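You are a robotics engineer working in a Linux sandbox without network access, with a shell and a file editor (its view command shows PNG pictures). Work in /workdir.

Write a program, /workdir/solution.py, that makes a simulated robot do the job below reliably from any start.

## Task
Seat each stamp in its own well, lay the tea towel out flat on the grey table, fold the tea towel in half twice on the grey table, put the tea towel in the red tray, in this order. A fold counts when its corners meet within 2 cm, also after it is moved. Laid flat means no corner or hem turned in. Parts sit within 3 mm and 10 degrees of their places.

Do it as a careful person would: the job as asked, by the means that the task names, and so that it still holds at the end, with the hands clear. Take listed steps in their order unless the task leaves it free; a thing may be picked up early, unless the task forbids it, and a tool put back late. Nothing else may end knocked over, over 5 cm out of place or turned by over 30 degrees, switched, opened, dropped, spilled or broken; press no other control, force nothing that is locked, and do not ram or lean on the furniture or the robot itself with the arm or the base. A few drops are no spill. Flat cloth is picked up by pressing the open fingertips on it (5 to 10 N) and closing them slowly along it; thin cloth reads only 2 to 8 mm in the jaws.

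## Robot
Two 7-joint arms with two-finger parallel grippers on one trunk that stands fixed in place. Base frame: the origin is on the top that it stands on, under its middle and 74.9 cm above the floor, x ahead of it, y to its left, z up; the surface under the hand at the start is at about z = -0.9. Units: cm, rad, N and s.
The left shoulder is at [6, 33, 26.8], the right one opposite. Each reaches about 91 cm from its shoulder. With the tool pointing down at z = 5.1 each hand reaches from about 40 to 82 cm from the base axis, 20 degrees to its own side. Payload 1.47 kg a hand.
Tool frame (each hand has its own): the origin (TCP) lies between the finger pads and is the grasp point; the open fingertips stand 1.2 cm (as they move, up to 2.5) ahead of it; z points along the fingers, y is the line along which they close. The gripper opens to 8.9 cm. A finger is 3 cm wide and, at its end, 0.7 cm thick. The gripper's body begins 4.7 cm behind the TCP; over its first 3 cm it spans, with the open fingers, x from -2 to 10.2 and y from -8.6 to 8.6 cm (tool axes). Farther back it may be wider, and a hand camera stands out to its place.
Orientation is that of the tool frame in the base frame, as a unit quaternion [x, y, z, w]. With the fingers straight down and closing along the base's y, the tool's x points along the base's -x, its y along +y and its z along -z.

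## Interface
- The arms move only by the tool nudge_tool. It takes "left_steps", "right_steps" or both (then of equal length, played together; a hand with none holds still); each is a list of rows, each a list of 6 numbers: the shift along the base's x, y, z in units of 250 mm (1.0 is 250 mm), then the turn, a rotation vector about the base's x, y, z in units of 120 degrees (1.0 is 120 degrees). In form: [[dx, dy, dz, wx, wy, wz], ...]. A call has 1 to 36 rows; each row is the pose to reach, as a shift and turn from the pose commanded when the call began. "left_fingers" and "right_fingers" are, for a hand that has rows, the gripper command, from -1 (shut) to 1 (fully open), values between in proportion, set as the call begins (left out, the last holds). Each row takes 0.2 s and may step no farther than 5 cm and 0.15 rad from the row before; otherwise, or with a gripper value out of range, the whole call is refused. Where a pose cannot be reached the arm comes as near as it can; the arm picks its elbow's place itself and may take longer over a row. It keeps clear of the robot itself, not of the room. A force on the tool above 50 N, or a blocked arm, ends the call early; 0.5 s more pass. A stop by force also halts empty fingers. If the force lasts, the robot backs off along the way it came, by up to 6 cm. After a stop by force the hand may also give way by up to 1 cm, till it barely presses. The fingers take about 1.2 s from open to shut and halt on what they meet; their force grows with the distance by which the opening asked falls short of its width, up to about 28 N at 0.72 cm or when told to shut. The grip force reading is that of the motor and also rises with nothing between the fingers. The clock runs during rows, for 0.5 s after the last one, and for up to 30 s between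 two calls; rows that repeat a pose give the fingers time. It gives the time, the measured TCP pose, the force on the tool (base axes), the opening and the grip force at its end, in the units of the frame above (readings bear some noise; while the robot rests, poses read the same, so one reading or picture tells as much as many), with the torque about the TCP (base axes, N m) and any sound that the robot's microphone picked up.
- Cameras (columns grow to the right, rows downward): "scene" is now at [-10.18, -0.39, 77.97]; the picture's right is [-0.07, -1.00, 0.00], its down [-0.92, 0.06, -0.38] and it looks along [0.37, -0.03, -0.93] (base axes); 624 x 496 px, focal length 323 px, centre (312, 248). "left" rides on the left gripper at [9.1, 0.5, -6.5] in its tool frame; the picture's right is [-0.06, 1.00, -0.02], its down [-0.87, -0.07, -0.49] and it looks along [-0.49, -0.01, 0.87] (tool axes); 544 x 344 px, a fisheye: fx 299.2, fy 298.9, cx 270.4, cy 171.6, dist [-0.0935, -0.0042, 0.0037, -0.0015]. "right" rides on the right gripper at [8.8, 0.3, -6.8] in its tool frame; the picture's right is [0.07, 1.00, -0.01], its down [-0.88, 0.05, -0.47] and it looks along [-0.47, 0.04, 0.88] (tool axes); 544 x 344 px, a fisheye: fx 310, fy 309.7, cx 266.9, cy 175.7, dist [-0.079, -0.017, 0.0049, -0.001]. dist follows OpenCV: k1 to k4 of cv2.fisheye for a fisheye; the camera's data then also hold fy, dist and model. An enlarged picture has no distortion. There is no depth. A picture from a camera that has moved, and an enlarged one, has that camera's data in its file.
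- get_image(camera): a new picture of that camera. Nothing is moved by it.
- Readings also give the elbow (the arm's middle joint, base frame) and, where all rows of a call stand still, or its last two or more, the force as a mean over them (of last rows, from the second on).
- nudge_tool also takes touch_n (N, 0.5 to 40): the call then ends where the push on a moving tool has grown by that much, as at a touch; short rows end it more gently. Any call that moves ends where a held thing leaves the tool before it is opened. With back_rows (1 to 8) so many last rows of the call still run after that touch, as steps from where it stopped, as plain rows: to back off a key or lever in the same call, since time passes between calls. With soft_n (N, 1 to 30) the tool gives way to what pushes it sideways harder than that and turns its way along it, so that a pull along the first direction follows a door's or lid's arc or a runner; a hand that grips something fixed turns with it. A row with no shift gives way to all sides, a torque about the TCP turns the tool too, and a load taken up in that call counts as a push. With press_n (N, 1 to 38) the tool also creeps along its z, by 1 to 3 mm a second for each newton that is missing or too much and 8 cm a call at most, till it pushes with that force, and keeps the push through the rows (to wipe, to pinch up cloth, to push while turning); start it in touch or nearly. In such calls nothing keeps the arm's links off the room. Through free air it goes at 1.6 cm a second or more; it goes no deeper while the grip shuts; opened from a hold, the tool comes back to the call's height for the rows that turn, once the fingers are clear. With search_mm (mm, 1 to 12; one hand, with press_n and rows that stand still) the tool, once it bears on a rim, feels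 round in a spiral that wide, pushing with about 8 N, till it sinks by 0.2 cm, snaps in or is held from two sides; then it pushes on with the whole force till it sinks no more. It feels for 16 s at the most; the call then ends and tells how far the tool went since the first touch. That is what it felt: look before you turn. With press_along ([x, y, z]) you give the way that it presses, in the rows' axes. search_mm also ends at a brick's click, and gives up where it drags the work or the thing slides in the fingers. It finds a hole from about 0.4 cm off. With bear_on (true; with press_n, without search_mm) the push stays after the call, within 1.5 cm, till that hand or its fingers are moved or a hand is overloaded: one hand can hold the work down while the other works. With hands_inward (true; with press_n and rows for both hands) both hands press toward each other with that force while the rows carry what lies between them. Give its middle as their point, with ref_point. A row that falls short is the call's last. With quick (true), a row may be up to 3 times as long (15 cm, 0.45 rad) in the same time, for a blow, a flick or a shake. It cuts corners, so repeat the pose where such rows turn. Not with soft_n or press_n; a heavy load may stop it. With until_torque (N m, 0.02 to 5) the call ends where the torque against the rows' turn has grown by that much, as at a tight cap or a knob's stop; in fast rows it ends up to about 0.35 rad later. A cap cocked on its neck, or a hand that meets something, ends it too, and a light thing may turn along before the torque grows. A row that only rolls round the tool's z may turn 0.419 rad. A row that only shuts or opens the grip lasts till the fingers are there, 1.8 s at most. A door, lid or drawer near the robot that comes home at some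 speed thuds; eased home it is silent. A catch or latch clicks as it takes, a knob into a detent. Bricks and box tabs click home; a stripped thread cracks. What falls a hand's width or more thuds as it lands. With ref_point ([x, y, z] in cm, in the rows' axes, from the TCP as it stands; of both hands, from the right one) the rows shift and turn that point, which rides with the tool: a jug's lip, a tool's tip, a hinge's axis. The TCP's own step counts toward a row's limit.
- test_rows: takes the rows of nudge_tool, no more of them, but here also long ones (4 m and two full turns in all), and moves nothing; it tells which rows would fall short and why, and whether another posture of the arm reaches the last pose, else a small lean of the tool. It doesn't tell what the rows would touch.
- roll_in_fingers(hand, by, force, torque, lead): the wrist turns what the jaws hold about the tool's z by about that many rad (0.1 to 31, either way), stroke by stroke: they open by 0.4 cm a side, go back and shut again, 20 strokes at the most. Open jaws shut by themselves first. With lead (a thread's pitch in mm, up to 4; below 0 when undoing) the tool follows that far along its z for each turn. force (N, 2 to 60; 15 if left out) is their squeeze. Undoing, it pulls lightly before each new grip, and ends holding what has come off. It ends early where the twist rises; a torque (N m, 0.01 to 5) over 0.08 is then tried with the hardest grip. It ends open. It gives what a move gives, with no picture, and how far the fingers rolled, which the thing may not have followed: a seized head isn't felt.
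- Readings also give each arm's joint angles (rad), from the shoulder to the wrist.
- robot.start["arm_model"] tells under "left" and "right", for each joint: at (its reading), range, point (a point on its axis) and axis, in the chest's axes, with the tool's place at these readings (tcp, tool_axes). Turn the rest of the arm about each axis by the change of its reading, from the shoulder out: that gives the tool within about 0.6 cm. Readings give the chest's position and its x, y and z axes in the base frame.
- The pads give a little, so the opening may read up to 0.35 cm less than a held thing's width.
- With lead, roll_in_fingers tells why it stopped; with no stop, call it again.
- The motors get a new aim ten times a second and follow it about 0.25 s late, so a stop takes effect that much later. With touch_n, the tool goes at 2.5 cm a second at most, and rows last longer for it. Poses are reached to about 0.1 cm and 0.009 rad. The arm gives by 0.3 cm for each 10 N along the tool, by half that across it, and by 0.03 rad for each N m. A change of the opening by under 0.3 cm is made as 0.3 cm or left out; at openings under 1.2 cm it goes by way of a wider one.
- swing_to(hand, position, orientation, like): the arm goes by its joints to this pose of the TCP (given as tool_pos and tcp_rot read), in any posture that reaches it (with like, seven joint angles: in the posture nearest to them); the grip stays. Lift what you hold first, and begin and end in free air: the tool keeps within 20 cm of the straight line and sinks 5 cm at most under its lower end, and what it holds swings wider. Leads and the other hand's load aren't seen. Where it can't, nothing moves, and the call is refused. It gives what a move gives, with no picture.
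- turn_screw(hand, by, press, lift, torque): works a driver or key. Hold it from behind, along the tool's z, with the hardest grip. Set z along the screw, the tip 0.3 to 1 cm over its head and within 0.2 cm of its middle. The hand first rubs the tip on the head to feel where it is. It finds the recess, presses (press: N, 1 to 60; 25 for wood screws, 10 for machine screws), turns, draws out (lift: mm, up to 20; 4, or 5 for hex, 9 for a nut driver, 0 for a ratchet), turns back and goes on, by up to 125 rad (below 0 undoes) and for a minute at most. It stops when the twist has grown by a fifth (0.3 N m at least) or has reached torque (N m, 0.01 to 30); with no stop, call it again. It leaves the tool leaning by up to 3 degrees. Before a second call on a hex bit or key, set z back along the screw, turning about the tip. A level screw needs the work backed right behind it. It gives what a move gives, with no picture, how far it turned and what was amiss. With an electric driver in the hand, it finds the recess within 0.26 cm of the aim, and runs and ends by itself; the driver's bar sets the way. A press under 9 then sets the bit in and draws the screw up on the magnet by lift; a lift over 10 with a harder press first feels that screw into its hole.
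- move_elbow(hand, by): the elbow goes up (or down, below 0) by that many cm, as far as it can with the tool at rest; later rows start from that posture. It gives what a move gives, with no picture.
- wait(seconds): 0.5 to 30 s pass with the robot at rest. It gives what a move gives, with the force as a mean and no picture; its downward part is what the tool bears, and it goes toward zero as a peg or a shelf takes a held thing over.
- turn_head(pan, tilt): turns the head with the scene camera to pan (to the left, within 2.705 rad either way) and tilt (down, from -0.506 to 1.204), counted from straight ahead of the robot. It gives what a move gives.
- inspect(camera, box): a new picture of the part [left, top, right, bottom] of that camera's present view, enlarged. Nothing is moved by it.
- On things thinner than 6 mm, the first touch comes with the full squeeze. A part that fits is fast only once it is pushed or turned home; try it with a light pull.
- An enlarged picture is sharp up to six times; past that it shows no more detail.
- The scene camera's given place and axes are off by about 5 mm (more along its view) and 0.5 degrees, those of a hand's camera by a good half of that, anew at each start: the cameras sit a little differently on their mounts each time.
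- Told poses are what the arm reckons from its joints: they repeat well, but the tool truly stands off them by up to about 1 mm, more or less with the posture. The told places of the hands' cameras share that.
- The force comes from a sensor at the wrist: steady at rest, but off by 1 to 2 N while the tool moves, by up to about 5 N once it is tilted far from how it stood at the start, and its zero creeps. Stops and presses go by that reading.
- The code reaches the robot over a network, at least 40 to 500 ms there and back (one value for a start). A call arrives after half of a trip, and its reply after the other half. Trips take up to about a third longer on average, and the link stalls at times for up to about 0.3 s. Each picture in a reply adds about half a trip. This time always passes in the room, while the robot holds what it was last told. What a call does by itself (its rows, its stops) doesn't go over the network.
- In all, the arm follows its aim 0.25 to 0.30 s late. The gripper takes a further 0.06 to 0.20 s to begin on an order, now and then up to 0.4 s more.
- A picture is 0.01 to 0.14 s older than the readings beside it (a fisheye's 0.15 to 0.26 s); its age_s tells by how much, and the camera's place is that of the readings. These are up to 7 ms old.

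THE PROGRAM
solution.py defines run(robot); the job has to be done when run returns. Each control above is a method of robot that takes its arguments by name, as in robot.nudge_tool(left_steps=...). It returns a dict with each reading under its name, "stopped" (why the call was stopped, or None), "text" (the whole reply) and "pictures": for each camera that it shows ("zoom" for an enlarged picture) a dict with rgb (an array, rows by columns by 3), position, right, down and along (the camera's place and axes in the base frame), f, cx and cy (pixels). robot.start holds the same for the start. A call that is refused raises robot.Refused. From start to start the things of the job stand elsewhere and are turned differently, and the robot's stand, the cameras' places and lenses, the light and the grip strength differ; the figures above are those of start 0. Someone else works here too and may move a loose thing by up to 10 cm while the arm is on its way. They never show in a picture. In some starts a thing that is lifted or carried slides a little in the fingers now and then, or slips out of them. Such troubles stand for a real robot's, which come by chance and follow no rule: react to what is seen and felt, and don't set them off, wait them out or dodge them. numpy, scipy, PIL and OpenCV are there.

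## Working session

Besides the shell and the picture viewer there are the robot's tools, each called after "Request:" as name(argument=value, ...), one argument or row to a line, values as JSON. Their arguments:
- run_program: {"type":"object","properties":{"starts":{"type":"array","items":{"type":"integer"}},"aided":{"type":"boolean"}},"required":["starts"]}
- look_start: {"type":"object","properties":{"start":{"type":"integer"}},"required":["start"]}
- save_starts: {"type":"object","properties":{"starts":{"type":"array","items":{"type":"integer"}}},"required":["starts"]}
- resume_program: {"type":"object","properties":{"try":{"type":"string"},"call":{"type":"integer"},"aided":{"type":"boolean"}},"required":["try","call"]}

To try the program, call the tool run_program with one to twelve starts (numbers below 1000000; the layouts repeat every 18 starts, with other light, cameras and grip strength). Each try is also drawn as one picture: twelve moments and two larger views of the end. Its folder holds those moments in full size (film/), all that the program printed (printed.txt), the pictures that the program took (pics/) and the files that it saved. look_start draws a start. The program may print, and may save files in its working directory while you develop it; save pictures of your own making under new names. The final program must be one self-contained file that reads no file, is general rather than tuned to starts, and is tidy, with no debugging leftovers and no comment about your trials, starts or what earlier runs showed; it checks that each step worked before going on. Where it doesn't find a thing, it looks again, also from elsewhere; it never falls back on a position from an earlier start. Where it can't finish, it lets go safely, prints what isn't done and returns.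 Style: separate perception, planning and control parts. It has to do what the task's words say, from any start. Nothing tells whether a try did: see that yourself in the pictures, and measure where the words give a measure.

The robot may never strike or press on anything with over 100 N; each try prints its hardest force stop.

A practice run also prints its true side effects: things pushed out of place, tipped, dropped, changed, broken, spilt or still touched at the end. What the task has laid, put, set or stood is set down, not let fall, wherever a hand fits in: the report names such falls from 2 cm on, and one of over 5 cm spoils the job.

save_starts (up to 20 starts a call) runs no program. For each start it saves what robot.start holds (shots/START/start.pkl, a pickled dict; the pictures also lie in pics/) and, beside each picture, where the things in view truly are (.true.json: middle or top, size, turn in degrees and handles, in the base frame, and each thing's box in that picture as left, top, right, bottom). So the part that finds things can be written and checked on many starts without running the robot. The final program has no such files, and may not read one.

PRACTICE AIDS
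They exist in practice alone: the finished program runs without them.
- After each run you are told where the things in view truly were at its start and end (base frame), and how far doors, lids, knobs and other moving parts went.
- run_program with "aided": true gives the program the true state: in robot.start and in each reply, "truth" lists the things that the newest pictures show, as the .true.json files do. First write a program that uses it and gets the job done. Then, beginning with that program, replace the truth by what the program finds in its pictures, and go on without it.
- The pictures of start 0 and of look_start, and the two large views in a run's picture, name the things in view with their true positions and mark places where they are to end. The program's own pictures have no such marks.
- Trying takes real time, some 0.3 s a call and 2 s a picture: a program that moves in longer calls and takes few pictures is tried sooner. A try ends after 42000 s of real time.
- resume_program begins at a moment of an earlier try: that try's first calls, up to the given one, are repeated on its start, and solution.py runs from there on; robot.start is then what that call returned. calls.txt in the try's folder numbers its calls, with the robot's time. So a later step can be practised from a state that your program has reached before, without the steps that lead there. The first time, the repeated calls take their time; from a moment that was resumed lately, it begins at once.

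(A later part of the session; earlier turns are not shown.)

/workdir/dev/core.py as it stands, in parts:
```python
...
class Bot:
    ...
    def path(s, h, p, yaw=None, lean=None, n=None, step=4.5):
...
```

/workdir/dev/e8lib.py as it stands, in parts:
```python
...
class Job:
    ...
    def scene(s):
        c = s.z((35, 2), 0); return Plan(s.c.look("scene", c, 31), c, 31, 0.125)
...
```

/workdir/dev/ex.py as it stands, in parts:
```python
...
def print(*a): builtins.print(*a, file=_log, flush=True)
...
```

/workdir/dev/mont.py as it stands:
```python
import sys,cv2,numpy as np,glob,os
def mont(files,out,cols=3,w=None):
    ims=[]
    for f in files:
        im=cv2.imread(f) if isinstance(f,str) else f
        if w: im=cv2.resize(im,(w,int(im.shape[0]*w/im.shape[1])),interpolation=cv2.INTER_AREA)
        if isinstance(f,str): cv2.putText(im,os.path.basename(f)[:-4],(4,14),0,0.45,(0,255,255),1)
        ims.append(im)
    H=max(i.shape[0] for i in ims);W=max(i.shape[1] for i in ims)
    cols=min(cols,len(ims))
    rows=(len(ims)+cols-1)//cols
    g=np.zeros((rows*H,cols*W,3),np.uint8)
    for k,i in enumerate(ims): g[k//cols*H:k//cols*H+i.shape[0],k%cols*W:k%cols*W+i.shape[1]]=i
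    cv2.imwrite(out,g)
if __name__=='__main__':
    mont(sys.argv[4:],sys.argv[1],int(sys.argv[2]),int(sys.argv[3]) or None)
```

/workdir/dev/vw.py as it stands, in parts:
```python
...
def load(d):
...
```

```bash
cd /workdir && cat src/h_job.py src/f_plan.py dev/dbg.py dev/e13.py dev/e14.py dev/vw.py dev/lib.py
```

```text
# ======================================================================================
# The job: getting to know the workplace
# ======================================================================================

TOUCH_GIVE = 0.12     # how far the arm gives at a light touch


class Bench:
    """The robot at its table, and what it has found out about both."""

    def __init__(self, robot):
        self.arms = Arms(robot)
        self.cameras = Cameras(self.arms)
        self.table = None     # its outline
        self.board = None     # the outline of the board under the stamp holder
        self.z = 0.0          # the table's height

    def over(self, p, height):
        return at(p, self.z + height)

    def park(self, hands=HANDS):
        self.arms.move({hand: Pose(self.over((46, 30 * SIDE[hand]), 24), 0.6 * SIDE[hand]) for hand in hands})

    def overview(self, camera="scene"):
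        return self.cameras.plan(camera, self.over((38, 0), 0), np.array([34, 70]), 0.25)

    def get_to_know(self):
        self.park()
        plan = self.overview()
        bare = bare_table(plan)
        if plan.area(bare) < 1000:
            raise Setback("the table is not in sight")
        self.table = find_table(plan)
        self.arms.wall = self.table.edge(-1)
        holder = find_holder(plan, (self.table.depth(plan.xy) > 9) & (plan.xy[..., 1] < 10))
        if holder:
            self.board = board_under(holder)
            bare &= self.board.depth(plan.xy) < 0
        spot = free_spot(plan, bare & (plan.xy[..., 0] > 18), (28, -14))
        for hand in HANDS:
            own = self.overview(hand)
            where = plan.grown(bare, -3) & own.seen & (own.light > 0.7 * np.median(own.light[bare & own.seen]))
            self.cameras.greys[hand] = tuple(np.median(chroma(own.rgb[where]), 1))
        self._feel_table("right", spot)

    def _feel_table(self, hand, spot):
        arms = self.arms
        arms.move({hand: [Pose(self.over(spot, height), azimuth(hand, spot)) for height in (14, TIP + 1.5)]}, opening=0)
        if not arms.shift([hand], -4 * UP, step=0.2, touch_n=3):
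            raise Setback("the table was not felt")
        self.z = (arms.position(hand) + TIP * arms.axes(hand)[:, 2])[2] + TOUCH_GIVE
        arms.go(hand, self.over(spot, 14), opening=FULL_OPENING)


# ======================================================================================
# The job: the stamps
# ======================================================================================

class Stamps:
    """Seats each stamp in its well, with the right hand."""

    HAND = "right"

    def __init__(self, bench):
        self.bench, self.arms, self.cameras = bench, bench.arms, bench.cameras
        self.holder = None    # its top face
        self.seated = {}      # the faces of the stamps that were seen to sit in their wells

    def run(self):
        self._measure_holder()
        tries = dict.fromkeys(SHAPES, 0)
        while True:
            stamps, spare = self._survey()
            wells = self._inspect_holder(stamps)
            stamps.update(self.seated)
            waiting = [shape for shape in stamps if shape not in self.seated and tries[shape] < 6]
            if not waiting:
                break
            shape = min(waiting, key=lambda one: (tries[one], *awkwardness(one, stamps, wells, self.holder)))
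            aside = wells.get(shape, stamps[shape])._replace(centre=at(spare, self.holder.centre[2]), lean=np.zeros(2))
            with suppress(Setback):
                hold = self._pick(shape, stamps[shape], wells.get(shape, aside))
                if shape not in wells or not self._seat(hold, wells[shape], knobs_around(shape, stamps), tries[shape]):
                    self._carry(hold, aside, knobs_around(shape, stamps))
            tries[shape] += 1
            self._let_go()
        if len(self.seated) < len(SHAPES):
            raise Setback("not seated: " + ", ".join(shape.name for shape in SHAPES if shape not in self.seated))

    def _view(self, target, distance, slant, reach, cell, yaw=0.0, lean=(0.0, 0.0), opening=FULL_OPENING):
        self.arms.move({self.HAND: viewpoint(self.HAND, target, distance, slant, yaw, lean)}, opening=opening)
        return self.cameras.plan(self.HAND, target, reach, cell)

    def _wide_views(self):
        """Plans of the board and then of the table around it, with the cells that lie on the table."""
        targets = [(38, -35), (30, -35), (48, -15), (48, -52), (28, -12), (25, -52), (42, 8)]
        for target in ([self.bench.board.point(0.2, 0)] if self.bench.board else []) + targets:
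            plan = self._view(self.bench.over(target, 2), 36, 0.36, np.array([19, 23]), 0.1)
            yield plan, self.bench.table.depth(plan.xy) > -1

    def _measure_holder(self):
        """See the wells from all sides; that tells where they are and how the camera sits."""
        for plan, on_table in self._wide_views():
            box = find_holder(plan, on_table)
            if not box:
                continue
            sightings = []
            for distance, yaw, lean in ((25, -1.7, (0, 0)), (22, 0, (0, 0.45)), (19, 0, (0, 0)), (32, 0, (-0.4, 0)),
                                        (22, 0, (0, -0.45)), (25, 1.7, (0, 0))):
                close = self._view(self.bench.over(box.centre, 2), distance, 0.35, 10.5, 0.04, yaw, lean)
                sightings.append((close.view, find_wells(close)))
            if sum(len(wells) > 1 for _, wells in sightings) < 4:
                continue
            error, places, misfit = calibrate(sightings)
            if misfit < 2:
                self.cameras.errors[self.HAND] = error
                self.holder = holder_face(places, sightings, error)
                self.bench.board = board_under(box)
                return
        raise Setback("the stamp holder was not found")

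    def _survey(self):
        """Where the holder and the stamps are now, and a spare place to put one down."""
        stamps, spare = {}, None
        for plan, on_table in self._wide_views():
            if spare is None:
                box = find_holder(plan, on_table)
                if box:
                    self.holder = self.holder._replace(centre=at(box.centre, self.holder.centre[2]), yaw=box.yaw)
                    self.bench.board = board_under(box)
                grey = on_table & plan.seen & (np.abs(plan.yellow + 0.04) < 0.08) & (np.abs(plan.red) < 0.08)
                spare = free_spot(plan, plan.closed(grey, 0.3), self.bench.board.point(0.3, 0), 4.5)
            stamps = {**find_stamps(plan, on_table, self.holder.scale), **stamps}
            if all(shape in stamps or shape in self.seated for shape in SHAPES):
                break
        return stamps, spare

    def _inspect_holder(self, stamps):
        """Look at the holder until each well is seen empty or with its stamp seated. Gives the empty ones."""
        holder, wells, sightings = self.holder, {}, {shape: [] for shape in SHAPES}
        height = (BASE_HEIGHT - WELL_DEPTH) * holder.scale
        for yaw, lean in ((0, (0, 0)), (0, (0, 0.45)), (0, (0, -0.45)), (1.5, (0, 0))):
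            plan = self._view(holder.centre, 22 + 2 * yaw, 0.3, 11, 0.04, yaw, lean)
            wells = {**find_wells(plan, holder), **wells}
            self.seated = {shape: face for shape, face in self.seated.items() if shape not in wells}
            for shape in stamps.keys() - wells.keys() - self.seated.keys():
                place = at(stamps[shape].centre, holder.centre[2] + height)
                sightings[shape] += filter(None, [sight_stamp(Plan(plan.view, place, 3.5, 0.03, plan.grey, False), shape)])
                face = locate_stamp(shape, sightings[shape], holder.scale)
                if face and sits_in_well(face, holder):
                    self.seated[shape] = face
            if len(wells) + len(self.seated) == len(SHAPES):
                break
        return wells

    def _pick(self, shape, stamp, goal):
        """Look at the stamp from above and from the side, and take it by its knob."""
        arms, hand, scale = self.arms, self.HAND, self.holder.scale
        hold, stamp = plan_hold(hand, shape, stamp._replace(lean=np.zeros(2)), goal)
        above = sight_stamp(self._view(stamp.centre, 16, 0.2, 3.5, 0.02, hold.pose(stamp).yaw, opening=3.4), shape)
        if above is None:
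            raise Setback("the stamp has gone")
        seen = fit_face(shape, [above], match_face(shape, above, scale, PLAY, 0.5), PLAY, height=0.5, lean=0.1)
        hold, seen = plan_hold(hand, shape, seen._replace(lean=np.zeros(2)), goal)
        arms.move({hand: hold.pose(seen, 3.6)})
        stamp = locate_stamp(shape, [above, sight_stamp(self.cameras.plan(hand, seen.centre, 3.2, 0.02), shape)], scale)
        if stamp is None:
            raise Setback("the stamp has moved")
        hold, stamp = plan_hold(hand, shape, stamp, goal)
        arms.move({hand: hold.pose(stamp, 2.9)}, step=2, opening=2.9)
        if arms.move({hand: hold.pose(stamp)}, step=0.5, touch_n=5):
            if (self._held_face(hold).centre - stamp.centre) @ stamp.up > 0.8:
                raise Setback("the fingers met something")
        arms.stay([hand], 0)
        self._check_hold()
        return hold

    def _check_hold(self):
        if not 0.9 < self.arms.opening(self.HAND) < 2.2:
            raise Setback("the stamp is not in the fingers")

    def _held_face(self, hold):
        return hold.face(self.arms.position(self.HAND), self.arms.axes(self.HAND), self.holder.scale)

    def _carry(self, hold, goal, knobs):
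        """Take the stamp to just over the goal, as low as the other stamps allow."""
        start, rise = self._held_face(hold), BASE_HEIGHT * goal.scale + 1.3
        turn = low_detour(start.centre[:2], goal.centre[:2], knobs)
        z = max(goal.centre[2] + rise + (KNOB_HEIGHT * goal.scale if turn is None else 0), start.centre[2] + 1.2)
        way = [start._replace(centre=at(start.centre, z), lean=goal.lean), goal._replace(centre=at(goal.centre, z))]
        if turn is not None:
            way.insert(1, goal._replace(centre=at(turn, z)))
        self.arms.move({self.HAND: [hold.pose(start, 1.0)] + [hold.pose(face) for face in way] + [hold.pose(goal, rise)]},
                       step=1.8)
        self._check_hold()

    def _seat(self, hold, well, knobs, earlier_tries):
        """Lower the stamp into its well, feeling for it if it lands on the rim. Tells whether it went in."""
        def depth():
            return BASE_HEIGHT * well.scale - (self._held_face(hold).centre - well.centre) @ well.up

        self._carry(hold, well, knobs)
        self.arms.move({self.HAND: hold.pose(well, -0.3)}, step=0.25, touch_n=3)
        touched = depth()
        if touched < 0.52 + 0.1 * earlier_tries:
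            self.arms.stay([self.HAND], rows=2, press_n=6, search_mm=4, press_along=[0, 0, -1])
        return depth() > min(0.52, touched + 0.35)

    def _let_go(self):
        """Set down what is still held, open and rise."""
        arms, hand = self.arms, self.HAND
        if hand in arms.gripping and arms.opening(hand) > 0.5 and arms.force(hand)[2] < 1.5:
            with suppress(Setback):
                arms.shift([hand], -7 * UP, step=0.3, touch_n=3)
        arms.stay([hand], 2.8)
        arms.shift([hand], 4 * UP, step=2)


# ======================================================================================
# Planning
# ======================================================================================

CAMERA = np.array([9.0, 0.0, -6.7])       # about where a hand's camera sits in its tool frame
GRASP_HEIGHT = TIP + 0.55                 # of the TCP over a stamp's face


def viewpoint(hand, target, distance, slant, yaw=0.0, lean=(0.0, 0.0)):
    """The pose from which the hand's camera sees the target, slant rad off the fingers' direction."""
    sight = CAMERA + distance * np.array([-np.sin(slant), 0.0, np.cos(slant)])
    position = target - tool_axes(yaw, lean) @ sight
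    for _ in range(6):
        position = (position + target - tool_axes(yaw, lean + reach_lean(hand, position)) @ sight) / 2
    return Pose(position, yaw, lean)


def free_spot(plan, free, near, enough=6.0):
    """A point with free table all around it, close to near."""
    room = ndi.distance_transform_edt(np.pad(free, 1))[1:-1, 1:-1] * plan.cell
    room = np.minimum(room, enough) - 0.1 * norm(plan.xy - near)
    return plan.xy[np.unravel_index(room.argmax(), room.shape)]


class Hold(namedtuple("Hold", "hand offset axes")):
    """The tool's position and axes as seen from the face of the stamp that it holds."""

    def pose(self, face, rise=0.0):
        """The tool's pose that has the stamp at face, or so much above it."""
        return exact_pose(self.hand, face.centre + face.axes @ (self.offset + rise * UP), face.axes @ self.axes)

    def face(self, position, axes, scale):
        """Where the stamp is while the tool stands so."""
        own = axes @ self.axes.T
        return Face(position - own @ self.offset, *yaw_and_lean(own * (1, -1, -1)), scale, 0.0)


def plan_hold(hand, shape, stamp, goal):
    """A hold that turns the wrist least and leaves the arm room at both ends, and which like yaw counts."""
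    turn = wrap(goal.yaw - stamp.yaw, shape.period)
    yaw = turn - np.clip(turn, -1.9, 1.9)
    needs = []
    for face, own in ((goal, yaw), (stamp, yaw - turn)):
        wanted = reach_lean(hand, at(face.centre[:2] - 24 * face.lean, 9.0))
        needs.append(np.clip(wanted @ direction(own), -0.25, 0.25))
    lean = direction(yaw) * max(needs, key=abs)
    hold = Hold(hand, GRASP_HEIGHT * UP, goal.axes.T @ tool_axes(yaw, goal.lean + lean))
    return hold, stamp._replace(yaw=goal.yaw - turn)


def low_detour(start, goal, knobs):
    """The turning point of a short way that takes a stamp past all knobs, or None."""
    ticks = np.arange(-12, 12.1, 1.0)
    turns = (start + goal) / 2 + np.stack(np.meshgrid(ticks, ticks), -1).reshape(-1, 2)
    turns = turns[turns[:, 0] >= min(start[0], goal[0])]
    shares = np.linspace(0, 1, 30)[:, None, None]
    ways = np.concatenate([start + (turns - start) * shares, goal + (turns - goal) * shares])
    room = np.min([np.full(len(turns), 4.4)] + [norm(ways - knob).min(0) for knob in knobs], 0)
    best = np.argmax(room - 0.02 * (norm(turns - start) + norm(turns - goal)))
    return turns[best] if room[best] > 3.6 else None


def knobs_around(shape, stamps):
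    return [face.centre[:2] for other, face in stamps.items() if other is not shape]


def awkwardness(shape, stamps, wells, holder):
    """Ranks the stamps: first those that can be carried low, and near wells before the far ones hide them."""
    if shape not in wells:
        return 2, norm(stamps[shape].centre - holder.centre)
    hemmed_in = low_detour(stamps[shape].centre[:2], wells[shape].centre[:2], knobs_around(shape, stamps)) is None
    ahead, aside = (wells[shape].centre - holder.centre) @ holder.axes[:, :2]
    return int(hemmed_in), ahead + 0.3 * abs(aside)



# ---- dev wrappers
import builtins, pickle, traceback, time as _time
_log = open("log.txt", "a")
np.set_printoptions(precision=2, suppress=True, linewidth=200)
_S = dict(n=0, truth={}, t=0, views=[], tag="")
def log(*a): builtins.print(f"[{_S['n']} t={_S['t']:.0f}]", *a, file=_log, flush=True)
def _keep(r):
    for t in r.get("truth") or []: _S["truth"][(t["name"], "top" in t)] = t
def thing(name, top=None):
    T = _S["truth"]
    return T.get((name, bool(top))) or T.get((name, not top))
_call0 = Arms.call
def _call(self, name, **k):
    if _S["n"] == 0: _keep(self.robot.start)
    before = {a: b for a, b in self.readings.items() if a.startswith(("left", "right"))}
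    r = _call0(self, name, **k)
    if "left_tool_pos" in r:
        with open("moves.pkl", "ab") as f: pickle.dump(dict(n=_S["n"] + 1, name=name, args=k, before=before, after={a: b for a, b in r.items() if a.startswith(("left", "right", "t", "stopped")) and a != "truth"}), f)
    _S["n"] += 1; _keep(r); _S["t"] = r.get("t", _S["t"])
    if r.get("stopped") and "touch_n" not in k: log("  STOP", r["stopped"])
    if name == "inspect":
        p = dict(r["pictures"]["zoom"]); p["rgb"] = cv2.imencode(".png", np.asarray(p["rgb"]))[1]
        st = [f.name for f in traceback.extract_stack()[-7:-2]]
        p.update(n=_S["n"], cam=k["camera"], truth={a[0]: b for a, b in _S["truth"].items()}, stack=st, tag=_S["tag"],
                 readings={a: b for a, b in self.readings.items() if a.startswith(("left", "right"))})
        with open("views.pkl", "ab") as f: pickle.dump(p, f)
    return r
Arms.call = _call
_move0 = Arms.move
def _move(self, routes, *a, **k):
    s = _move0(self, routes, *a, **k)
    if not s and "press_n" not in k:
        for h, r in routes.items():
            g = r if isinstance(r, Pose) else r[-1]
            if norm(self.position(h) - g.position) > 0.6 or (g.yaw is not None and abs(wrap(self.yaw(h) - g.yaw)) > 0.1):
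                log("  SHORT", h, np.array(g.position), g.yaw, "at", self.position(h), round(self.yaw(h), 2), traceback.extract_stack()[-2].name, traceback.extract_stack()[-3].name)
    return s
Arms.move = _move
def towel_log(tag):
    t = thing("tea towel")
    if t: log(tag, "TRUE", t["own_corners"], t["lies_open"], t["top_z"])
_init0 = Arms.__init__
def _init(self, robot):
    if "arm_model" not in robot.start:
        r = dict(robot.wait(seconds=0.5)); r["arm_model"] = {'left': {'at': [0.65747, 0.05568, 0.19268, 1.67936, -0.0096, 1.40621, -2.29179], 'range': [[-3.05433, 3.05433], [-2.02458, 2.05949], [-3.05433, 3.05433], [-0.05236, 3.15905], [-3.05433, 3.05433], [-1.65806, 3.10669], [-3.05433, 3.05433]], 'point': [[6.0, 33.0, 0.0], [6.0, 33.0, 0.0], [7.29, 32.0, 29.26], [10.75, 28.06, 28.97], [33.91, 1.74, 31.05], [33.91, 1.74, 31.05], [38.91, -3.99, 21.36]], 'axis': [[0.0, 0.0, -1.0], [0.6111, 0.7916, 0.0], [-0.0441, 0.0341, -0.9984], [0.7511, 0.6601, -0.0107], [-0.65, 0.7423, 0.1626], [0.7522, 0.6589, -0.0012], [0.0001, 0.0017, 1.0]], 'slides': [False, False, False, False, False, False, False], 'tcp': [38.91, -4.01, 6.38], 'tool_axes': [[-1.0, 0.0016, 0.0001], [0.0016, 1.0, -0.0017], [-0.0001, -0.0017, -1.0]]}, 'right': {'at': [-1.01508, -0.46391, 0.53756, 2.215, 0.23824, 1.33954, 2.56092], 'range': [[-3.05433, 3.05433], [-2.02458, 2.05949], [-3.05433, 3.05433], [-0.05236, 3.15905], [-3.05433, 3.05433], [-1.65806, 3.10669], [-3.05433, 3.05433]], 'point': [[6.0, -33.0, 0.0], [6.0, -33.0, 0.0], [-0.92, -21.86, 26.21], [3.49, -23.87, 28.22], [33.81, -41.58, 27.69], [33.81, -41.58, 27.69], [40.16, -45.75, 17.99]], 'axis': [[0.0, 0.0, 1.0], [0.8495, 0.5276, 0.0], [-0.2361, 0.3802, 0.8943], [0.4881, 0.8422, -0.2291], [0.8137, -0.5341, -0.2296], [0.5488, 0.8359, 0.0005],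 [-0.0001, 0.0007, -1.0]], 'slides': [False, False, False, False, False, False, False], 'tcp': [40.16, -45.74, 3.01], 'tool_axes': [[-1.0, 0.0002, 0.0001], [0.0002, 1.0, 0.0007], [-0.0001, 0.0007, -1.0]]}}
        robot.start.update(r)
    _init0(self, robot)
Arms.__init__ = _init

NAMES=dict(star='yellow star stamp',triangle='green triangle stamp',round='red round stamp',square='blue square stamp',hexagon='teal hexagon stamp',heart='pink heart stamp')
def _sb(self, *a):
    Exception.__init__(self, *a); log("SETBACK", *a, [f.name for f in traceback.extract_stack()[-4:-1]])
Setback.__init__ = _sb
def wrap_log(cls, name, after=None):
    f = getattr(cls, name)
    def g(self, *a, **k):
        _S["tag"] = name; r = f(self, *a, **k)
        if after: after(self, r, *a)
        return r
    setattr(cls, name, g)
def corners_log(tag):
    t = thing("tea towel")
    if t:
        C = np.array(t["own_corners"]); log("  TRUE", tag, C.tolist(), t["lies_open"], t["top_z"], "d01 d32 d03 d12 d02 d13", [round(float(norm(C[i] - C[j])), 1) for i, j in ((0, 1), (3, 2), (0, 3), (1, 2), (0, 2), (1, 3))])
def _l(s, r, *a): log("LOOK", round(cv2.contourArea(r[0].astype(np.float32))), [(c.tip.round(1).tolist(), round(float(c.score), 2), c.hand[0]) for c in r[1] if c.score > 0.5]); corners_log("")
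wrap_log(Towel, "look", _l)
def _m(s, r, *a): log("SHEET", r.corners.round(1).tolist(), "sides", r.sides, "skew", round(r.skew, 2), "gaps", r.gaps, "dent", round(r.dent, 2)); corners_log("")
wrap_log(Towel, "measure", _m)
wrap_log(Towel, "pinch", lambda s, r, hands: log("PINCH", r, [(h[0], s.arms.position(h).round(1).tolist(), s.arms.opening(h), s.arms.squeeze(h)) for h in hands]))
wrap_log(Spreading, "_stretch", lambda s, r: log("SPAN", r))
wrap_log(Tray, "find", lambda s, r: log("TRAY", r.centre, r.size, round(np.degrees(r.yaw), 1)))
def quick_start(robot):
    b = Bench(robot); b.get_to_know(); Stamps(b)._measure_holder(); return b
def run(robot):
    b = quick_start(robot); sp = Spreading(b); tray = Tray(b); log("lane", sp.lane, sp.edge, b.z, b.cameras.errors["right"].tolist())
    tray.make_room(sp.lane + 23)
    flat = sp.run(); log("FLAT")
    f = Folding(b); half = f.first_fold(flat); log("FOLD1"); packet = f.second_fold(half); log("FOLD2")
    box = tray.put_back()
    s0 = b.arms.stay
    def stay(hands, opening=None, **k):
        b.cameras.look("left", b.over(b.arms.position("left"), 0), 9); s0(hands, opening, **k)
    b.arms.stay = stay
    f.put_in(box, packet); b.cameras.look("scene", b.over(box.centre, 0), 18); corners_log("end")
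"""vw.py RUN starts(comma|all) regex(on 'n cam tag stack') cols width [pick e.g. -1 or 0:3]"""
import sys,glob,re,pickle,cv2,numpy as np
sys.path.insert(0,'dev')
from mont import mont
def load(d):
    out=[]
    try:
        with open(d+'/views.pkl','rb') as f:
            while True:
                try: out.append(pickle.load(f))
                except EOFError: break
    except FileNotFoundError: pass
    return out
def dec(p):
    p=dict(p);p['rgb']=cv2.imdecode(p['rgb'],1);return p
def dirs(run,starts='all'):
    ds=sorted(glob.glob(f'runs/{int(run):03d}_*'),key=lambda d:int(re.findall(r'start(\d+)',d)[0]))
    return ds if starts=='all' else [d for s in starts.split(',') for d in ds if re.findall(r'start(\d+)',d)[0]==s]
def key(p): return f"{p['n']} {p['cam']} {p['tag']} {' '.join(p['stack'])}"
if __name__=='__main__':
    ims=[]
    for d in dirs(sys.argv[1],sys.argv[2]):
        V=[p for p in load(d) if re.search(sys.argv[3],key(p))]
        if len(sys.argv)>6:
            s=sys.argv[6]; V=V[slice(*[int(x) if x else None for x in s.split(':')])] if ':' in s else V[int(s):][:1]
        for p in V:
            im=dec(p)['rgb'][...,::-1];w=int(sys.argv[5]);im=cv2.resize(im,(w,im.shape[0]*w//im.shape[1]),interpolation=cv2.INTER_AREA)
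            cv2.putText(im,f"s{d.split('start')[1]} {p['n']} {p['cam'][0]} {p['tag']}",(3,12),0,0.42,(255,0,255),1);ims.append(im)
    print(len(ims));mont(ims,'out/m.png',int(sys.argv[4]))
import sys,glob,pickle,re
sys.path.insert(0,'/workdir/dev')
from mont import mont
for _f in sorted(glob.glob('/workdir/src/*.py')): exec(compile(open(_f).read(),_f,'exec'))
np.set_printoptions(precision=2,suppress=True,linewidth=200)
S7=[0,1,2,3,4,6,7,9,11,13,14,15]
def d7(s):
    D=pickle.load(open(f'/workdir/runs/007_start{s}/data.pkl','rb')); T={}
    for t in D['truth']: T.setdefault(t['name'],t)
    return D['views'],T
NAMES=dict(star='yellow star stamp',triangle='green triangle stamp',round='red round stamp',square='blue square stamp',hexagon='teal hexagon stamp',heart='pink heart stamp')
```

```bash
cd /workdir; cat dev/e10.py; ls runs | tail -30 | tr '\n' ' '
```

```text
def bil(C, u, v): return (C[0] * (1 - v) + C[3] * v) * (1 - u) + (C[1] * (1 - v) + C[2] * v) * u
def pull2(s, p, by=1.5, press=4, w=1.0):
    a = s.a; u = unit(p["left"] - p["right"])
    lean = {h: unit(SHOULDER[h] - p[h]) * np.clip((28 - norm(p[h] - SHOULDER[h])) / 25, 0, 0.4) for h in HANDS}
    yaw = {h: azimuth(h, p[h]) for h in HANDS}
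    a.move({h: [Pose(s.z(p[h], 6.5), yaw[h], lean[h]), Pose(s.z(p[h], 3.0), yaw[h], lean[h])] for h in HANDS}, opening=w, step=3.5)
    a.stay(HANDS, rows=2, press_n=press)
    a.move({h: Pose(a.position(h) + at(SIDE[h] * by * u, 0), yaw[h], lean[h]) for h in HANDS}, step=0.4, press_n=press); F = [a.force(h) for h in HANDS]
    a.shift(HANDS, 4 * UP); a.call("get_image", camera="left"); C = s.C(); towel_log(f"pull {by} {F} diag {norm(C[0]-C[2]):.1f} {norm(C[1]-C[3]):.1f}")
def run(robot):
    s = begin(robot); a = s.a
    for u in (0.66, 0.35):
        C = s.C(); pull(s, dict(left=bil(C, u, 0.95), right=bil(C, u, 0.05)), dict(left=-0.3, right=0.3))
    C = s.C(); pull(s, dict(left=bil(C, .07, 0.93), right=bil(C, .07, 0.07)), dict(left=-0.3, right=0.3))
    C = s.C(); u = unit(C[2] - C[0]); y = heading(u); a.move({"right": Pose(s.z((40, -25), 15), 0)}); a.move({"left": [Pose(s.z(C[2] - 4 * u, 7), y), Pose(s.z(C[2] - 4 * u, 2.95), y)]}, opening=0.5); s.pics("ear0", ["left"], 6)
    a.go("left", s.z(C[2] + 5 * u, 2.95), y, step=1); a.go("left", s.z(C[2] + 4 * u, 9), y); s.pics("ear1", ["left"], 8)
    for k in range(3):
        C = s.C(); d = norm(C[0] - C[2]) - norm(C[1] - C[3])
        if d < 0.5: break
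        p = dict(left=bil(C, 0.06, 0.92), right=bil(C, 0.95, 0.05))
        pull(s, p, dict(left=-0.3, right=0.3), by=0.3 + 0.3 * d, press=5); C = s.C(); log("diag", norm(C[0] - C[2]), norm(C[1] - C[3]))
    s.route(s.pair(36, 20, 30, 0)); s.park(); s.towel("pulled")
    C = s.C(); g = dict(left=bil(C, .5, 0.93), right=bil(C, .5, 0.07)); yaw = heading(g["left"] - g["right"]); _S["tag"] = "fold1"
    a.move({h: [Pose(s.z(g[h], 10), yaw), Pose(s.z(g[h], 3.0), yaw)] for h in HANDS}, opening=4.5, step=3.5); s.close(HANDS, 4.5)
    d = a.span(); m = (g["left"] + g["right"]) / 2
    def P(m, z, yaw, d, flip=0, lean=0): return {h: Pose(s.z(np.array(m) + SIDE[h] * d / 2 * direction(yaw), z), yaw + (flip if h == "right" else 0), -SIDE[h] * lean * direction(yaw)) for h in HANDS}
    s.route(P(m, 26, yaw, d), step=3)
    s.route(P((38, s.yc - 18), 26, 0, d), step=3); a.stay(HANDS, rows=3)
    s.route(P((38, s.yc - 16), 22.5, 0, d), P((38, s.yc - 7), 18, 0, d), P((38, s.yc + 8), 4.5, 0, d), P((38, s.yc + 9.5), 3.3, 0, d), step=2)
    a.stay(HANDS, 3); a.shift(HANDS, np.array([0, 3, 0.0]), step=1); a.shift(HANDS, 9 * UP); s.park(); o, cs = s.towel("fold1")
    C = s.C(); hem = C.mean(0); crease = np.array([38, hem[1] + 20.8]); u = unit(crease - hem); yaw = heading(u); m = (hem + crease) / 2; d = 17; _S["tag"] = "fold2"
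    s.route(P(m, 12, yaw, d + 6, np.pi), P(m, 6, yaw, d, np.pi), P(m, 3.3, yaw, d, np.pi), opening=4.5, step=3.5); log("at", a.position("left"), a.position("right")); s.pics("pre2", r=6)
    s.close(HANDS, 4.5); s.pics("lift2", r=7)
    s.route(P(m, 20, yaw, d, np.pi), step=3); m = np.array([44, s.yb + 13]); yaw = np.pi / 2
    s.route(P(m, 20, yaw, d, np.pi), step=3); s.pics("hang2", r=14); X = np.array([1., 0])
    s.route(P(m - 2 * X, 17, yaw, d, np.pi), P(m - 9 * X, 13.5, yaw, d, np.pi), P(m - 19 * X, 4.8, yaw, d, np.pi), P(m - 20.5 * X, 3.6, yaw, d, np.pi), step=2); s.pics("down2", r=9)
    a.stay(HANDS, 2.5); a.shift(HANDS, 9 * UP, step=2); s.pics("free2", r=12); s.park(); s.towel("fold2"); m = m - 20.5 * X
    s.route(P(m, 12, yaw, d + 6, np.pi), P(m, 7, yaw, d, np.pi), P(m, 3.8, yaw, d, np.pi), opening=4.5, step=3.5); s.pics("re", r=5); log("F", a.force("left"), a.force("right"))
    a.stay(HANDS, 0); log("regrip", [(a.opening(h), a.squeeze(h)) for h in HANDS]); s.pics("re2", r=5)
    s.route(P(m + 4 * X, 12, yaw, d, np.pi), P(m + 12 * X, 22, yaw, d, np.pi), step=3); s.pics("hang3", r=14); m = np.array([48, s.yb + 16])
    s.route(P(m, 20, yaw, d, np.pi), step=3)
    s.route(P(m - 2 * X, 17, yaw, d, np.pi), P(m - 8 * X, 13.5, yaw, d, np.pi), P(m - 15 * X, 4.8, yaw, d, np.pi), P(m - 16.5 * X, 3.6, yaw, d, np.pi), step=2)
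    a.stay(HANDS, 3); a.shift(HANDS, np.array([-3, 0, 0.0]), step=1); a.shift(HANDS, 9 * UP); s.park(); s.towel("moved")
011_start2 011_start3 011_start4 011_start5 011_start7 011_start9 012_start2 013_start2 014_start9 015_start2 016_start2 017_start2 018_start2 019_start13 019_start14 019_start3 019_start5 020_start0 020_start14 020_start4 020_start5 020_start7 020_start9 021_start0 021_start11 021_start13 021_start2 021_start3 021_start5 021_start8 
```

```bash
cd /workdir && for s in 8 13; do echo == $s; cut -c1-260 runs/021_start$s/log.txt | grep -v "TRUE  \[" | head -60; done
```

```text
== 8
[35 t=49] lane 0.0 61.15947344769724 0.0942860758202152 [0.41036725763401194, -0.13498353029852903, -0.49786028870145255, -0.00229008421088627, -0.0005351011463830879, 0.0007523915544528387]
[39 t=56] TRAY [42.38 22.14] [28.29 24.26] -12.1
[48 t=71] TRAY [41.94 36.78] [28.24 24.02] -11.7
[50 t=72] LOOK 309 [([23.0, -15.4], 0.93, 'r')]
[60 t=87] PINCH True [('r', [25.5, -14.5, 4.0], 0.4, 24.3)]
[66 t=100] LOOK 559 [([60.5, -5.8], 0.51, 'l'), ([38.1, 2.9], 0.87, 'l'), ([25.0, -12.0], 0.64, 'r')]
[74 t=113] PINCH True [('l', [30.2, -10.7, 3.8], 0.25, 24.6)]
[89 t=140] LOOK 491 [([59.9, -19.2], 0.93, 'r'), ([61.6, 15.2], 0.92, 'l'), ([53.0, 22.4], 0.66, 'r')]
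[94 t=152] LOOK 577 []
[102 t=166] PINCH True [('l', [32.0, -13.7, 3.7], 0.29, 24.5)]
[117 t=195] LOOK 456 [([60.0, -17.5], 0.77, 'r'), ([61.5, 16.5], 0.92, 'l'), ([54.1, 18.3], 0.51, 'r')]
[117 t=195] SETBACK no short hem was found ['run', 'run', '_take_short_hem']
[130 t=213] LOOK 491 [([54.4, -24.0], 0.53, 'r'), ([61.5, 16.4], 0.92, 'l')]
[141 t=230]   SHORT left [59.23 15.63  4.13] None at [58.92 15.77  3.58] -2.54 shift pinch
[141 t=230] PINCH True [('l', [58.9, 15.8, 3.6], 0.25, 25.2)]
[146 t=242] LOOK 443 []
[154 t=255] PINCH True [('r', [38.3, -3.0, 3.8], 0.25, 25.1)]
[169 t=282] LOOK 506 [([45.0, -18.8], 0.8, 'l')]
[174 t=294] LOOK 447 []
[182 t=308] PINCH True [('r', [36.6, -5.8, 3.8], 0.29, 24.6)]
[197 t=335] LOOK 512 [([44.8, -17.9], 0.85, 'l'), ([46.3, 13.3], 0.75, 'r')]
[197 t=335] SETBACK no short hem was found ['run', 'run', '_take_short_hem']
[210 t=353] LOOK 498 [([45.9, 13.6], 0.78, 'r'), ([44.7, -17.9], 0.88, 'l')]
[220 t=371] PINCH True [('l', [46.0, -14.6, 3.5], 0.29, 24.6)]
[226 t=385] LOOK 466 [([25.8, -5.4], 0.63, 'r'), ([61.4, 14.3], 0.51, 'l'), ([47.3, 16.1], 0.89, 'r'), ([28.5, 3.6], 0.51, 'l')]
[234 t=398] PINCH True [('r', [30.1, -2.4, 3.8], 0.36, 24.3)]
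[249 t=424] LOOK 595 [([53.5, -26.1], 0.56, 'r'), ([61.6, 19.0], 0.73, 'l'), ([37.6, 8.7], 0.9, 'r')]
[259 t=438] PINCH True [('r', [39.5, 9.0, 3.5], 0.25, 24.8)]
[262 t=445] SPAN 23.570092706868675
[274 t=470] SHEET [[57.20000076293945, 12.899999618530273], [15.699999809265137, 14.899999618530273], [15.199999809265137, -14.5], [57.20000076293945, -18.299999237060547]] sides [41.58 29.36 42.2  31.24] skew -3.03 gaps [1.09 0.33 0.41 0.41] dent 0.62
[295 t=504] SHEET [[57.29999923706055, 13.399999618530273], [15.5, 15.399999618530273], [14.899999618530273, -15.100000381469727], [57.0, -18.100000381469727]] sides [41.83 30.47 42.16 31.47] skew -2.23 gaps [0.92 0.63 0.27 0.58] dent 0.61
[304 t=520] SHEET [[57.599998474121094, 13.300000190734863], [15.399999618530273, 15.399999618530273], [14.5, -15.100000381469727], [56.900001525878906, -18.0]] sides [42.28 30.46 42.51 31.31] skew -1.7 gaps [0.81 0.49 0.23 0.24] dent 0.45
[313 t=537] SHEET [[57.900001525878906, 13.300000190734863], [15.5, 15.399999618530273], [14.5, -14.899999618530273], [56.900001525878906, -18.0]] sides [42.5  30.38 42.55 31.28] skew -1.44 gaps [0.76 0.44 0.27 0.11] dent 0.44
[322 t=553] SHEET [[57.900001525878906, 13.199999809265137], [15.399999618530273, 15.399999618530273], [14.5, -14.899999618530273], [56.79999923706055, -18.0]] sides [42.63 30.34 42.43 31.24] skew -1.5 gaps [0.76 0.46 0.33 0.11] dent 0.52
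[322 t=553] FLAT
[330 t=568] PINCH True [('l', [36.8, 12.2, 3.8], 0.25, 25.3), ('r', [35.4, -14.4, 3.8], 0.25, 24.8)]
[340 t=591] SHEET [[54.0, 13.699999809265137], [22.899999618530273, 13.199999809265137], [23.799999237060547, -8.600000381469727], [54.5, -7.0]] sides [31.07 21.82 30.68 20.7 ] skew 0.04 gaps [0.37 0.06 0.05 0.17] dent 0.24
[340 t=591] FOLD1
[349 t=607] PINCH True [('l', [38.8, 11.4, 3.8], 0.36, 24.6), ('r', [39.3, -5.7, 3.9], 0.61, 6.3)]
[358 t=629] SHEET [[44.099998474121094, 4.900000095367432], [27.700000762939453, 5.0], [27.100000381469727, -16.600000381469727], [43.400001525878906, -16.600000381469727]] sides [16.39 21.58 16.35 21.48] skew 0.6 gaps [0.9  0.5  0.51 0.31] dent 0.53
[358 t=629] FOLD2
[362 t=636] TRAY [41.95 36.78] [28.23 24.03] -11.7
[371 t=651] TRAY [42.22 21.37] [28.32 24.27] -11.8
[386 t=677]   TRUE end [[53.4, 26.0, 1.4], [52.5, 26.0, 1.3], [53.8, 23.8, 0.6], [52.5, 26.4, 0.3]] 0.25 3.4 d01 d32 d03 d12 d02 d13 [0.9, 2.9, 1.5, 2.6, 2.4, 1.1]
== 13
[35 t=54] lane 0.0 60.55193101931161 -0.6799999999999998 [0.05223856469397186, -0.0789135077351953, -0.1839410420313414, 0.0004605538577553883, 0.001025549110338832, -0.000253290039029636]
[39 t=61] TRAY [46.23 22.96] [30.92 23.68] 3.4
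[48 t=76] TRAY [46.13 36.  ] [30.9  23.74] 3.5
[50 t=78] LOOK 285 [([26.1, -0.4], 0.81, 'l'), ([22.0, -7.4], 0.91, 'r')]
[60 t=93] PINCH True [('r', [24.3, -7.7, 3.5], 0.36, 28.1)]
[66 t=106] LOOK 447 []
[74 t=122] PINCH True [('l', [30.2, -3.9, 3.3], 0.23, 27.6)]
[89 t=150] LOOK 520 [([59.2, -18.7], 0.88, 'r'), ([52.0, 23.3], 0.9, 'l'), ([41.5, -13.7], 0.89, 'l')]
[90 t=154]   SHORT left [ 44.28 -12.21  12.32] 0.48031915560148425 at [ 44.33 -11.32  12.5 ] 0.49 _take _take_short_hem
[99 t=166]   STOP stopped in row 2 (left hand): the held thing left the tool; the commanded pose is now the measured one
[99 t=166] SETBACK stopped in row 2 (left hand): the held thing left the tool; the commanded pose is now the measured one ['shift', '_move', 'move']
[99 t=166] PINCH False [('l', [43.2, -11.6, 3.1], 0.0, 22.8)]
[109 t=179] PINCH True [('l', [42.8, -13.3, 3.0], 0.23, 27.9)]
[110 t=181]   SHORT left [ 42.83 -13.33  15.32] None at [ 42.79 -13.35   8.96] 0.41 _bring_abreast _stretch
[110 t=181]   SHORT right [ 56.52 -17.5   15.32] None at [ 56.48 -17.53  14.34] 1.57 _bring_abreast _stretch
[111 t=184]   SHORT left [46.   11.   44.32] -0.6000000000000001 at [45.62  9.89 44.28] -0.62 through carry
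[111 t=184]   SHORT right [ 46.   -11.    44.32] 0.6 at [45.63 -9.82 44.37] 0.62 through carry
[112 t=186] SETBACK this is not a short hem ['run', 'g', '_stretch']
[113 t=189]   STOP stopped in row 12 (right hand): the held thing left the tool; the commanded pose is now the measured one
[113 t=189] SETBACK stopped in row 12 (right hand): the held thing left the tool; the commanded pose is now the measured one ['go', '_move', 'move']
[121 t=202] LOOK 307 [([45.8, -16.2], 0.9, 'l')]
[131 t=219] PINCH True [('l', [45.8, -13.2, 3.0], 0.17, 28.2)]
[137 t=235] LOOK 354 [([61.6, 11.5], 0.74, 'l'), ([39.4, 6.7], 0.58, 'l')]
[145 t=249] PINCH True [('r', [35.7, -4.1, 3.2], 0.36, 28.3)]
[160 t=276] LOOK 513 [([40.7, -12.2], 0.88, 'l'), ([41.9, 8.9], 0.77, 'r')]
[165 t=288] LOOK 277 [([38.2, 9.0], 0.79, 'l')]
[173 t=302] PINCH True [('r', [39.0, 0.9, 3.4], 0.36, 27.9)]
[188 t=329] LOOK 571 [([39.3, -13.8], 0.85, 'l'), ([41.1, 8.8], 0.76, 'r')]
[188 t=329] SETBACK no short hem was found ['run', 'run', '_take_short_hem']
[201 t=348] LOOK 549 [([39.3, -13.8], 0.84, 'l'), ([41.0, 8.6], 0.74, 'r')]
[211 t=365] PINCH True [('l', [41.1, -12.3, 3.1], 0.26, 28.5)]
[217 t=380] LOOK 462 [([29.3, -7.6], 0.66, 'r'), ([21.1, 1.2], 0.88, 'l')]
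[227 t=397] PINCH True [('r', [24.5, 0.7, 3.3], 0.23, 27.3)]
[242 t=428] LOOK 598 [([37.3, 6.7], 0.86, 'r')]
[252 t=443] PINCH True [('r', [39.6, 6.5, 3.1], 0.17, 28.3)]
[255 t=451] SPAN 24.200010040158617
[267 t=477] SHEET [[56.79999923706055, 12.600000381469727], [14.899999618530273, 15.199999809265137], [12.300000190734863, -14.899999618530273], [55.599998474121094, -18.399999618530273]] sides [41.95 30.14 43.52 31.07] skew -0.42 gaps [0.66 0.14 0.93 0.38] de
[288 t=514] SHEET [[56.5, 12.800000190734863], [14.600000381469727, 15.5], [12.300000190734863, -16.0], [55.0, -18.799999237060547]] sides [41.9  31.62 42.78 31.64] skew -0.25 gaps [0.46 0.23 1.57 0.43] dent 0.32
[288 t=514] FLAT
[296 t=529] PINCH True [('l', [35.5, 12.2, 3.3], 0.23, 28.2), ('r', [33.8, -15.3, 3.4], 0.23, 28.1)]
[306 t=551] SHEET [[53.20000076293945, 12.5], [22.100000381469727, 12.800000190734863], [21.600000381469727, -8.800000190734863], [54.29999923706055, -9.100000381469727]] sides [31.15 21.6  32.68 21.61] skew -0.73 gaps [0.08 0.17 0.45 1.56] dent 0.65
[306 t=551] FOLD1
[315 t=571] PINCH True [('l', [38.1, 10.4, 3.4], 0.4, 27.8), ('r', [38.1, -6.6, 3.2], 0.43, 27.5)]
[324 t=593] SHEET [[43.70000076293945, 4.800000190734863], [28.100000381469727, 4.5], [27.100000381469727, -16.600000381469727], [43.70000076293945, -17.0]] sides [15.63 21.06 16.58 21.78] skew 0.45 gaps [0.67 0.09 0.09 1.38] dent 0.5
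[324 t=593] FOLD2
[328 t=600] TRAY [46.13 36.  ] [30.9  23.74] 3.5
[337 t=615] TRAY [46.32 23.08] [30.94 23.68] 3.6
[352 t=643]   TRUE end [[49.6, 31.1, 0.3], [51.3, 30.3, -0.2], [53.4, 27.5, -0.2], [50.4, 26.7, -0.1]] 0.21 3.5 d01 d32 d03 d12 d02 d13 [1.9, 3.1, 4.5, 3.5, 5.3, 3.7]
```

```bash
cd /workdir && python3 - <<'E'
import sys; sys.path.insert(0,'dev')
from mont import mont
import cv2,json
ims=[]
for s in range(18):
    import glob
    f=glob.glob(f'shots/{s}/pics/*scene.png')[0]
    T=json.load(open(f.replace('.png','.true.json')))
    T=T if isinstance(T,list) else T.get('things',T)
    t=[x for x in T if x['name']=='tea towel'][0]
    print(s,t['own_corners'],t['lies_open'],t['top_z'])
E
python3 dev/vw.py 21 all "scene look" 4 400 0
```

```text
0 [[20.1, -6.8, -0.8], [34.8, -9.8, -0.8], [43.3, 0.2, -0.8], [29.3, -6.7, 5.5]] 0.21 6.2
1 [[22.9, 2.3, -0.5], [39.0, 1.6, -0.5], [46.1, 12.9, -0.5], [31.4, 5.8, 3.9]] 0.23 7.8
2 [[27.4, -6.5, -0.3], [43.1, -2.3, -0.3], [45.6, 11.1, -0.3], [32.5, 9.3, -0.1]] 0.27 6.9
3 [[25.7, -9.8, -0.1], [41.3, -8.3, -0.1], [44.9, 5.1, -0.1], [31.4, 1.8, 0.3]] 0.26 7.0
4 [[24.3, -9.8, 0.0], [41.5, -11.2, 0.0], [48.3, 0.5, 0.0], [35.0, -0.5, 0.1]] 0.23 8.0
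5 [[17.9, -12.1, -0.9], [33.5, -11.4, -0.8], [42.2, 0.8, -0.9], [24.5, -0.9, -0.7]] 0.26 6.5
6 [[22.9, -2.1, -0.5], [39.3, -3.5, -0.5], [46.2, 9.2, -0.5], [30.8, 5.6, -0.5]] 0.24 6.2
7 [[18.7, -6.5, -0.7], [34.2, -5.1, -0.7], [39.2, 7.2, -0.7], [26.7, 3.7, -0.7]] 0.2 5.9
8 [[22.3, -14.1, -0.1], [34.6, -16.2, 0.0], [44.3, -2.9, -0.1], [31.0, -3.8, 0.0]] 0.21 6.4
9 [[27.7, 0.5, -0.3], [43.6, 2.3, -0.3], [49.1, 14.1, -0.3], [34.0, 6.7, 1.8]] 0.21 5.6
10 [[25.5, -11.7, -0.7], [41.1, -10.2, -0.7], [46.4, 2.0, -0.7], [30.9, -7.3, 2.4]] 0.23 6.6
11 [[26.6, -3.9, -0.8], [42.4, -3.5, -0.8], [48.3, 9.5, -0.8], [38.3, 7.2, -0.8]] 0.24 6.1
12 [[19.0, -5.0, -0.4], [34.6, -5.8, -0.4], [42.3, 4.7, -0.4], [25.2, -0.3, 3.3]] 0.21 5.4
13 [[21.5, -7.3, -0.6], [34.2, -10.3, -0.6], [43.0, 4.0, -0.6], [28.8, -4.9, 4.6]] 0.2 5.8
14 [[24.2, -10.5, -0.4], [37.0, -12.1, -0.4], [45.7, 2.8, -0.4], [30.7, -5.2, 2.7]] 0.21 6.9
15 [[25.8, -8.2, -0.7], [42.1, -8.1, -0.7], [46.7, 4.8, -0.7], [31.6, 3.5, -0.5]] 0.24 6.9
16 [[21.7, -10.0, -0.1], [37.7, -8.3, -0.1], [43.3, 2.9, -0.1], [28.1, -4.6, 3.3]] 0.22 7.4
17 [[19.2, -5.0, 0.0], [35.4, -5.3, 0.0], [43.9, 4.4, 0.0], [29.3, 3.8, 6.0]] 0.22 6.5
7
```

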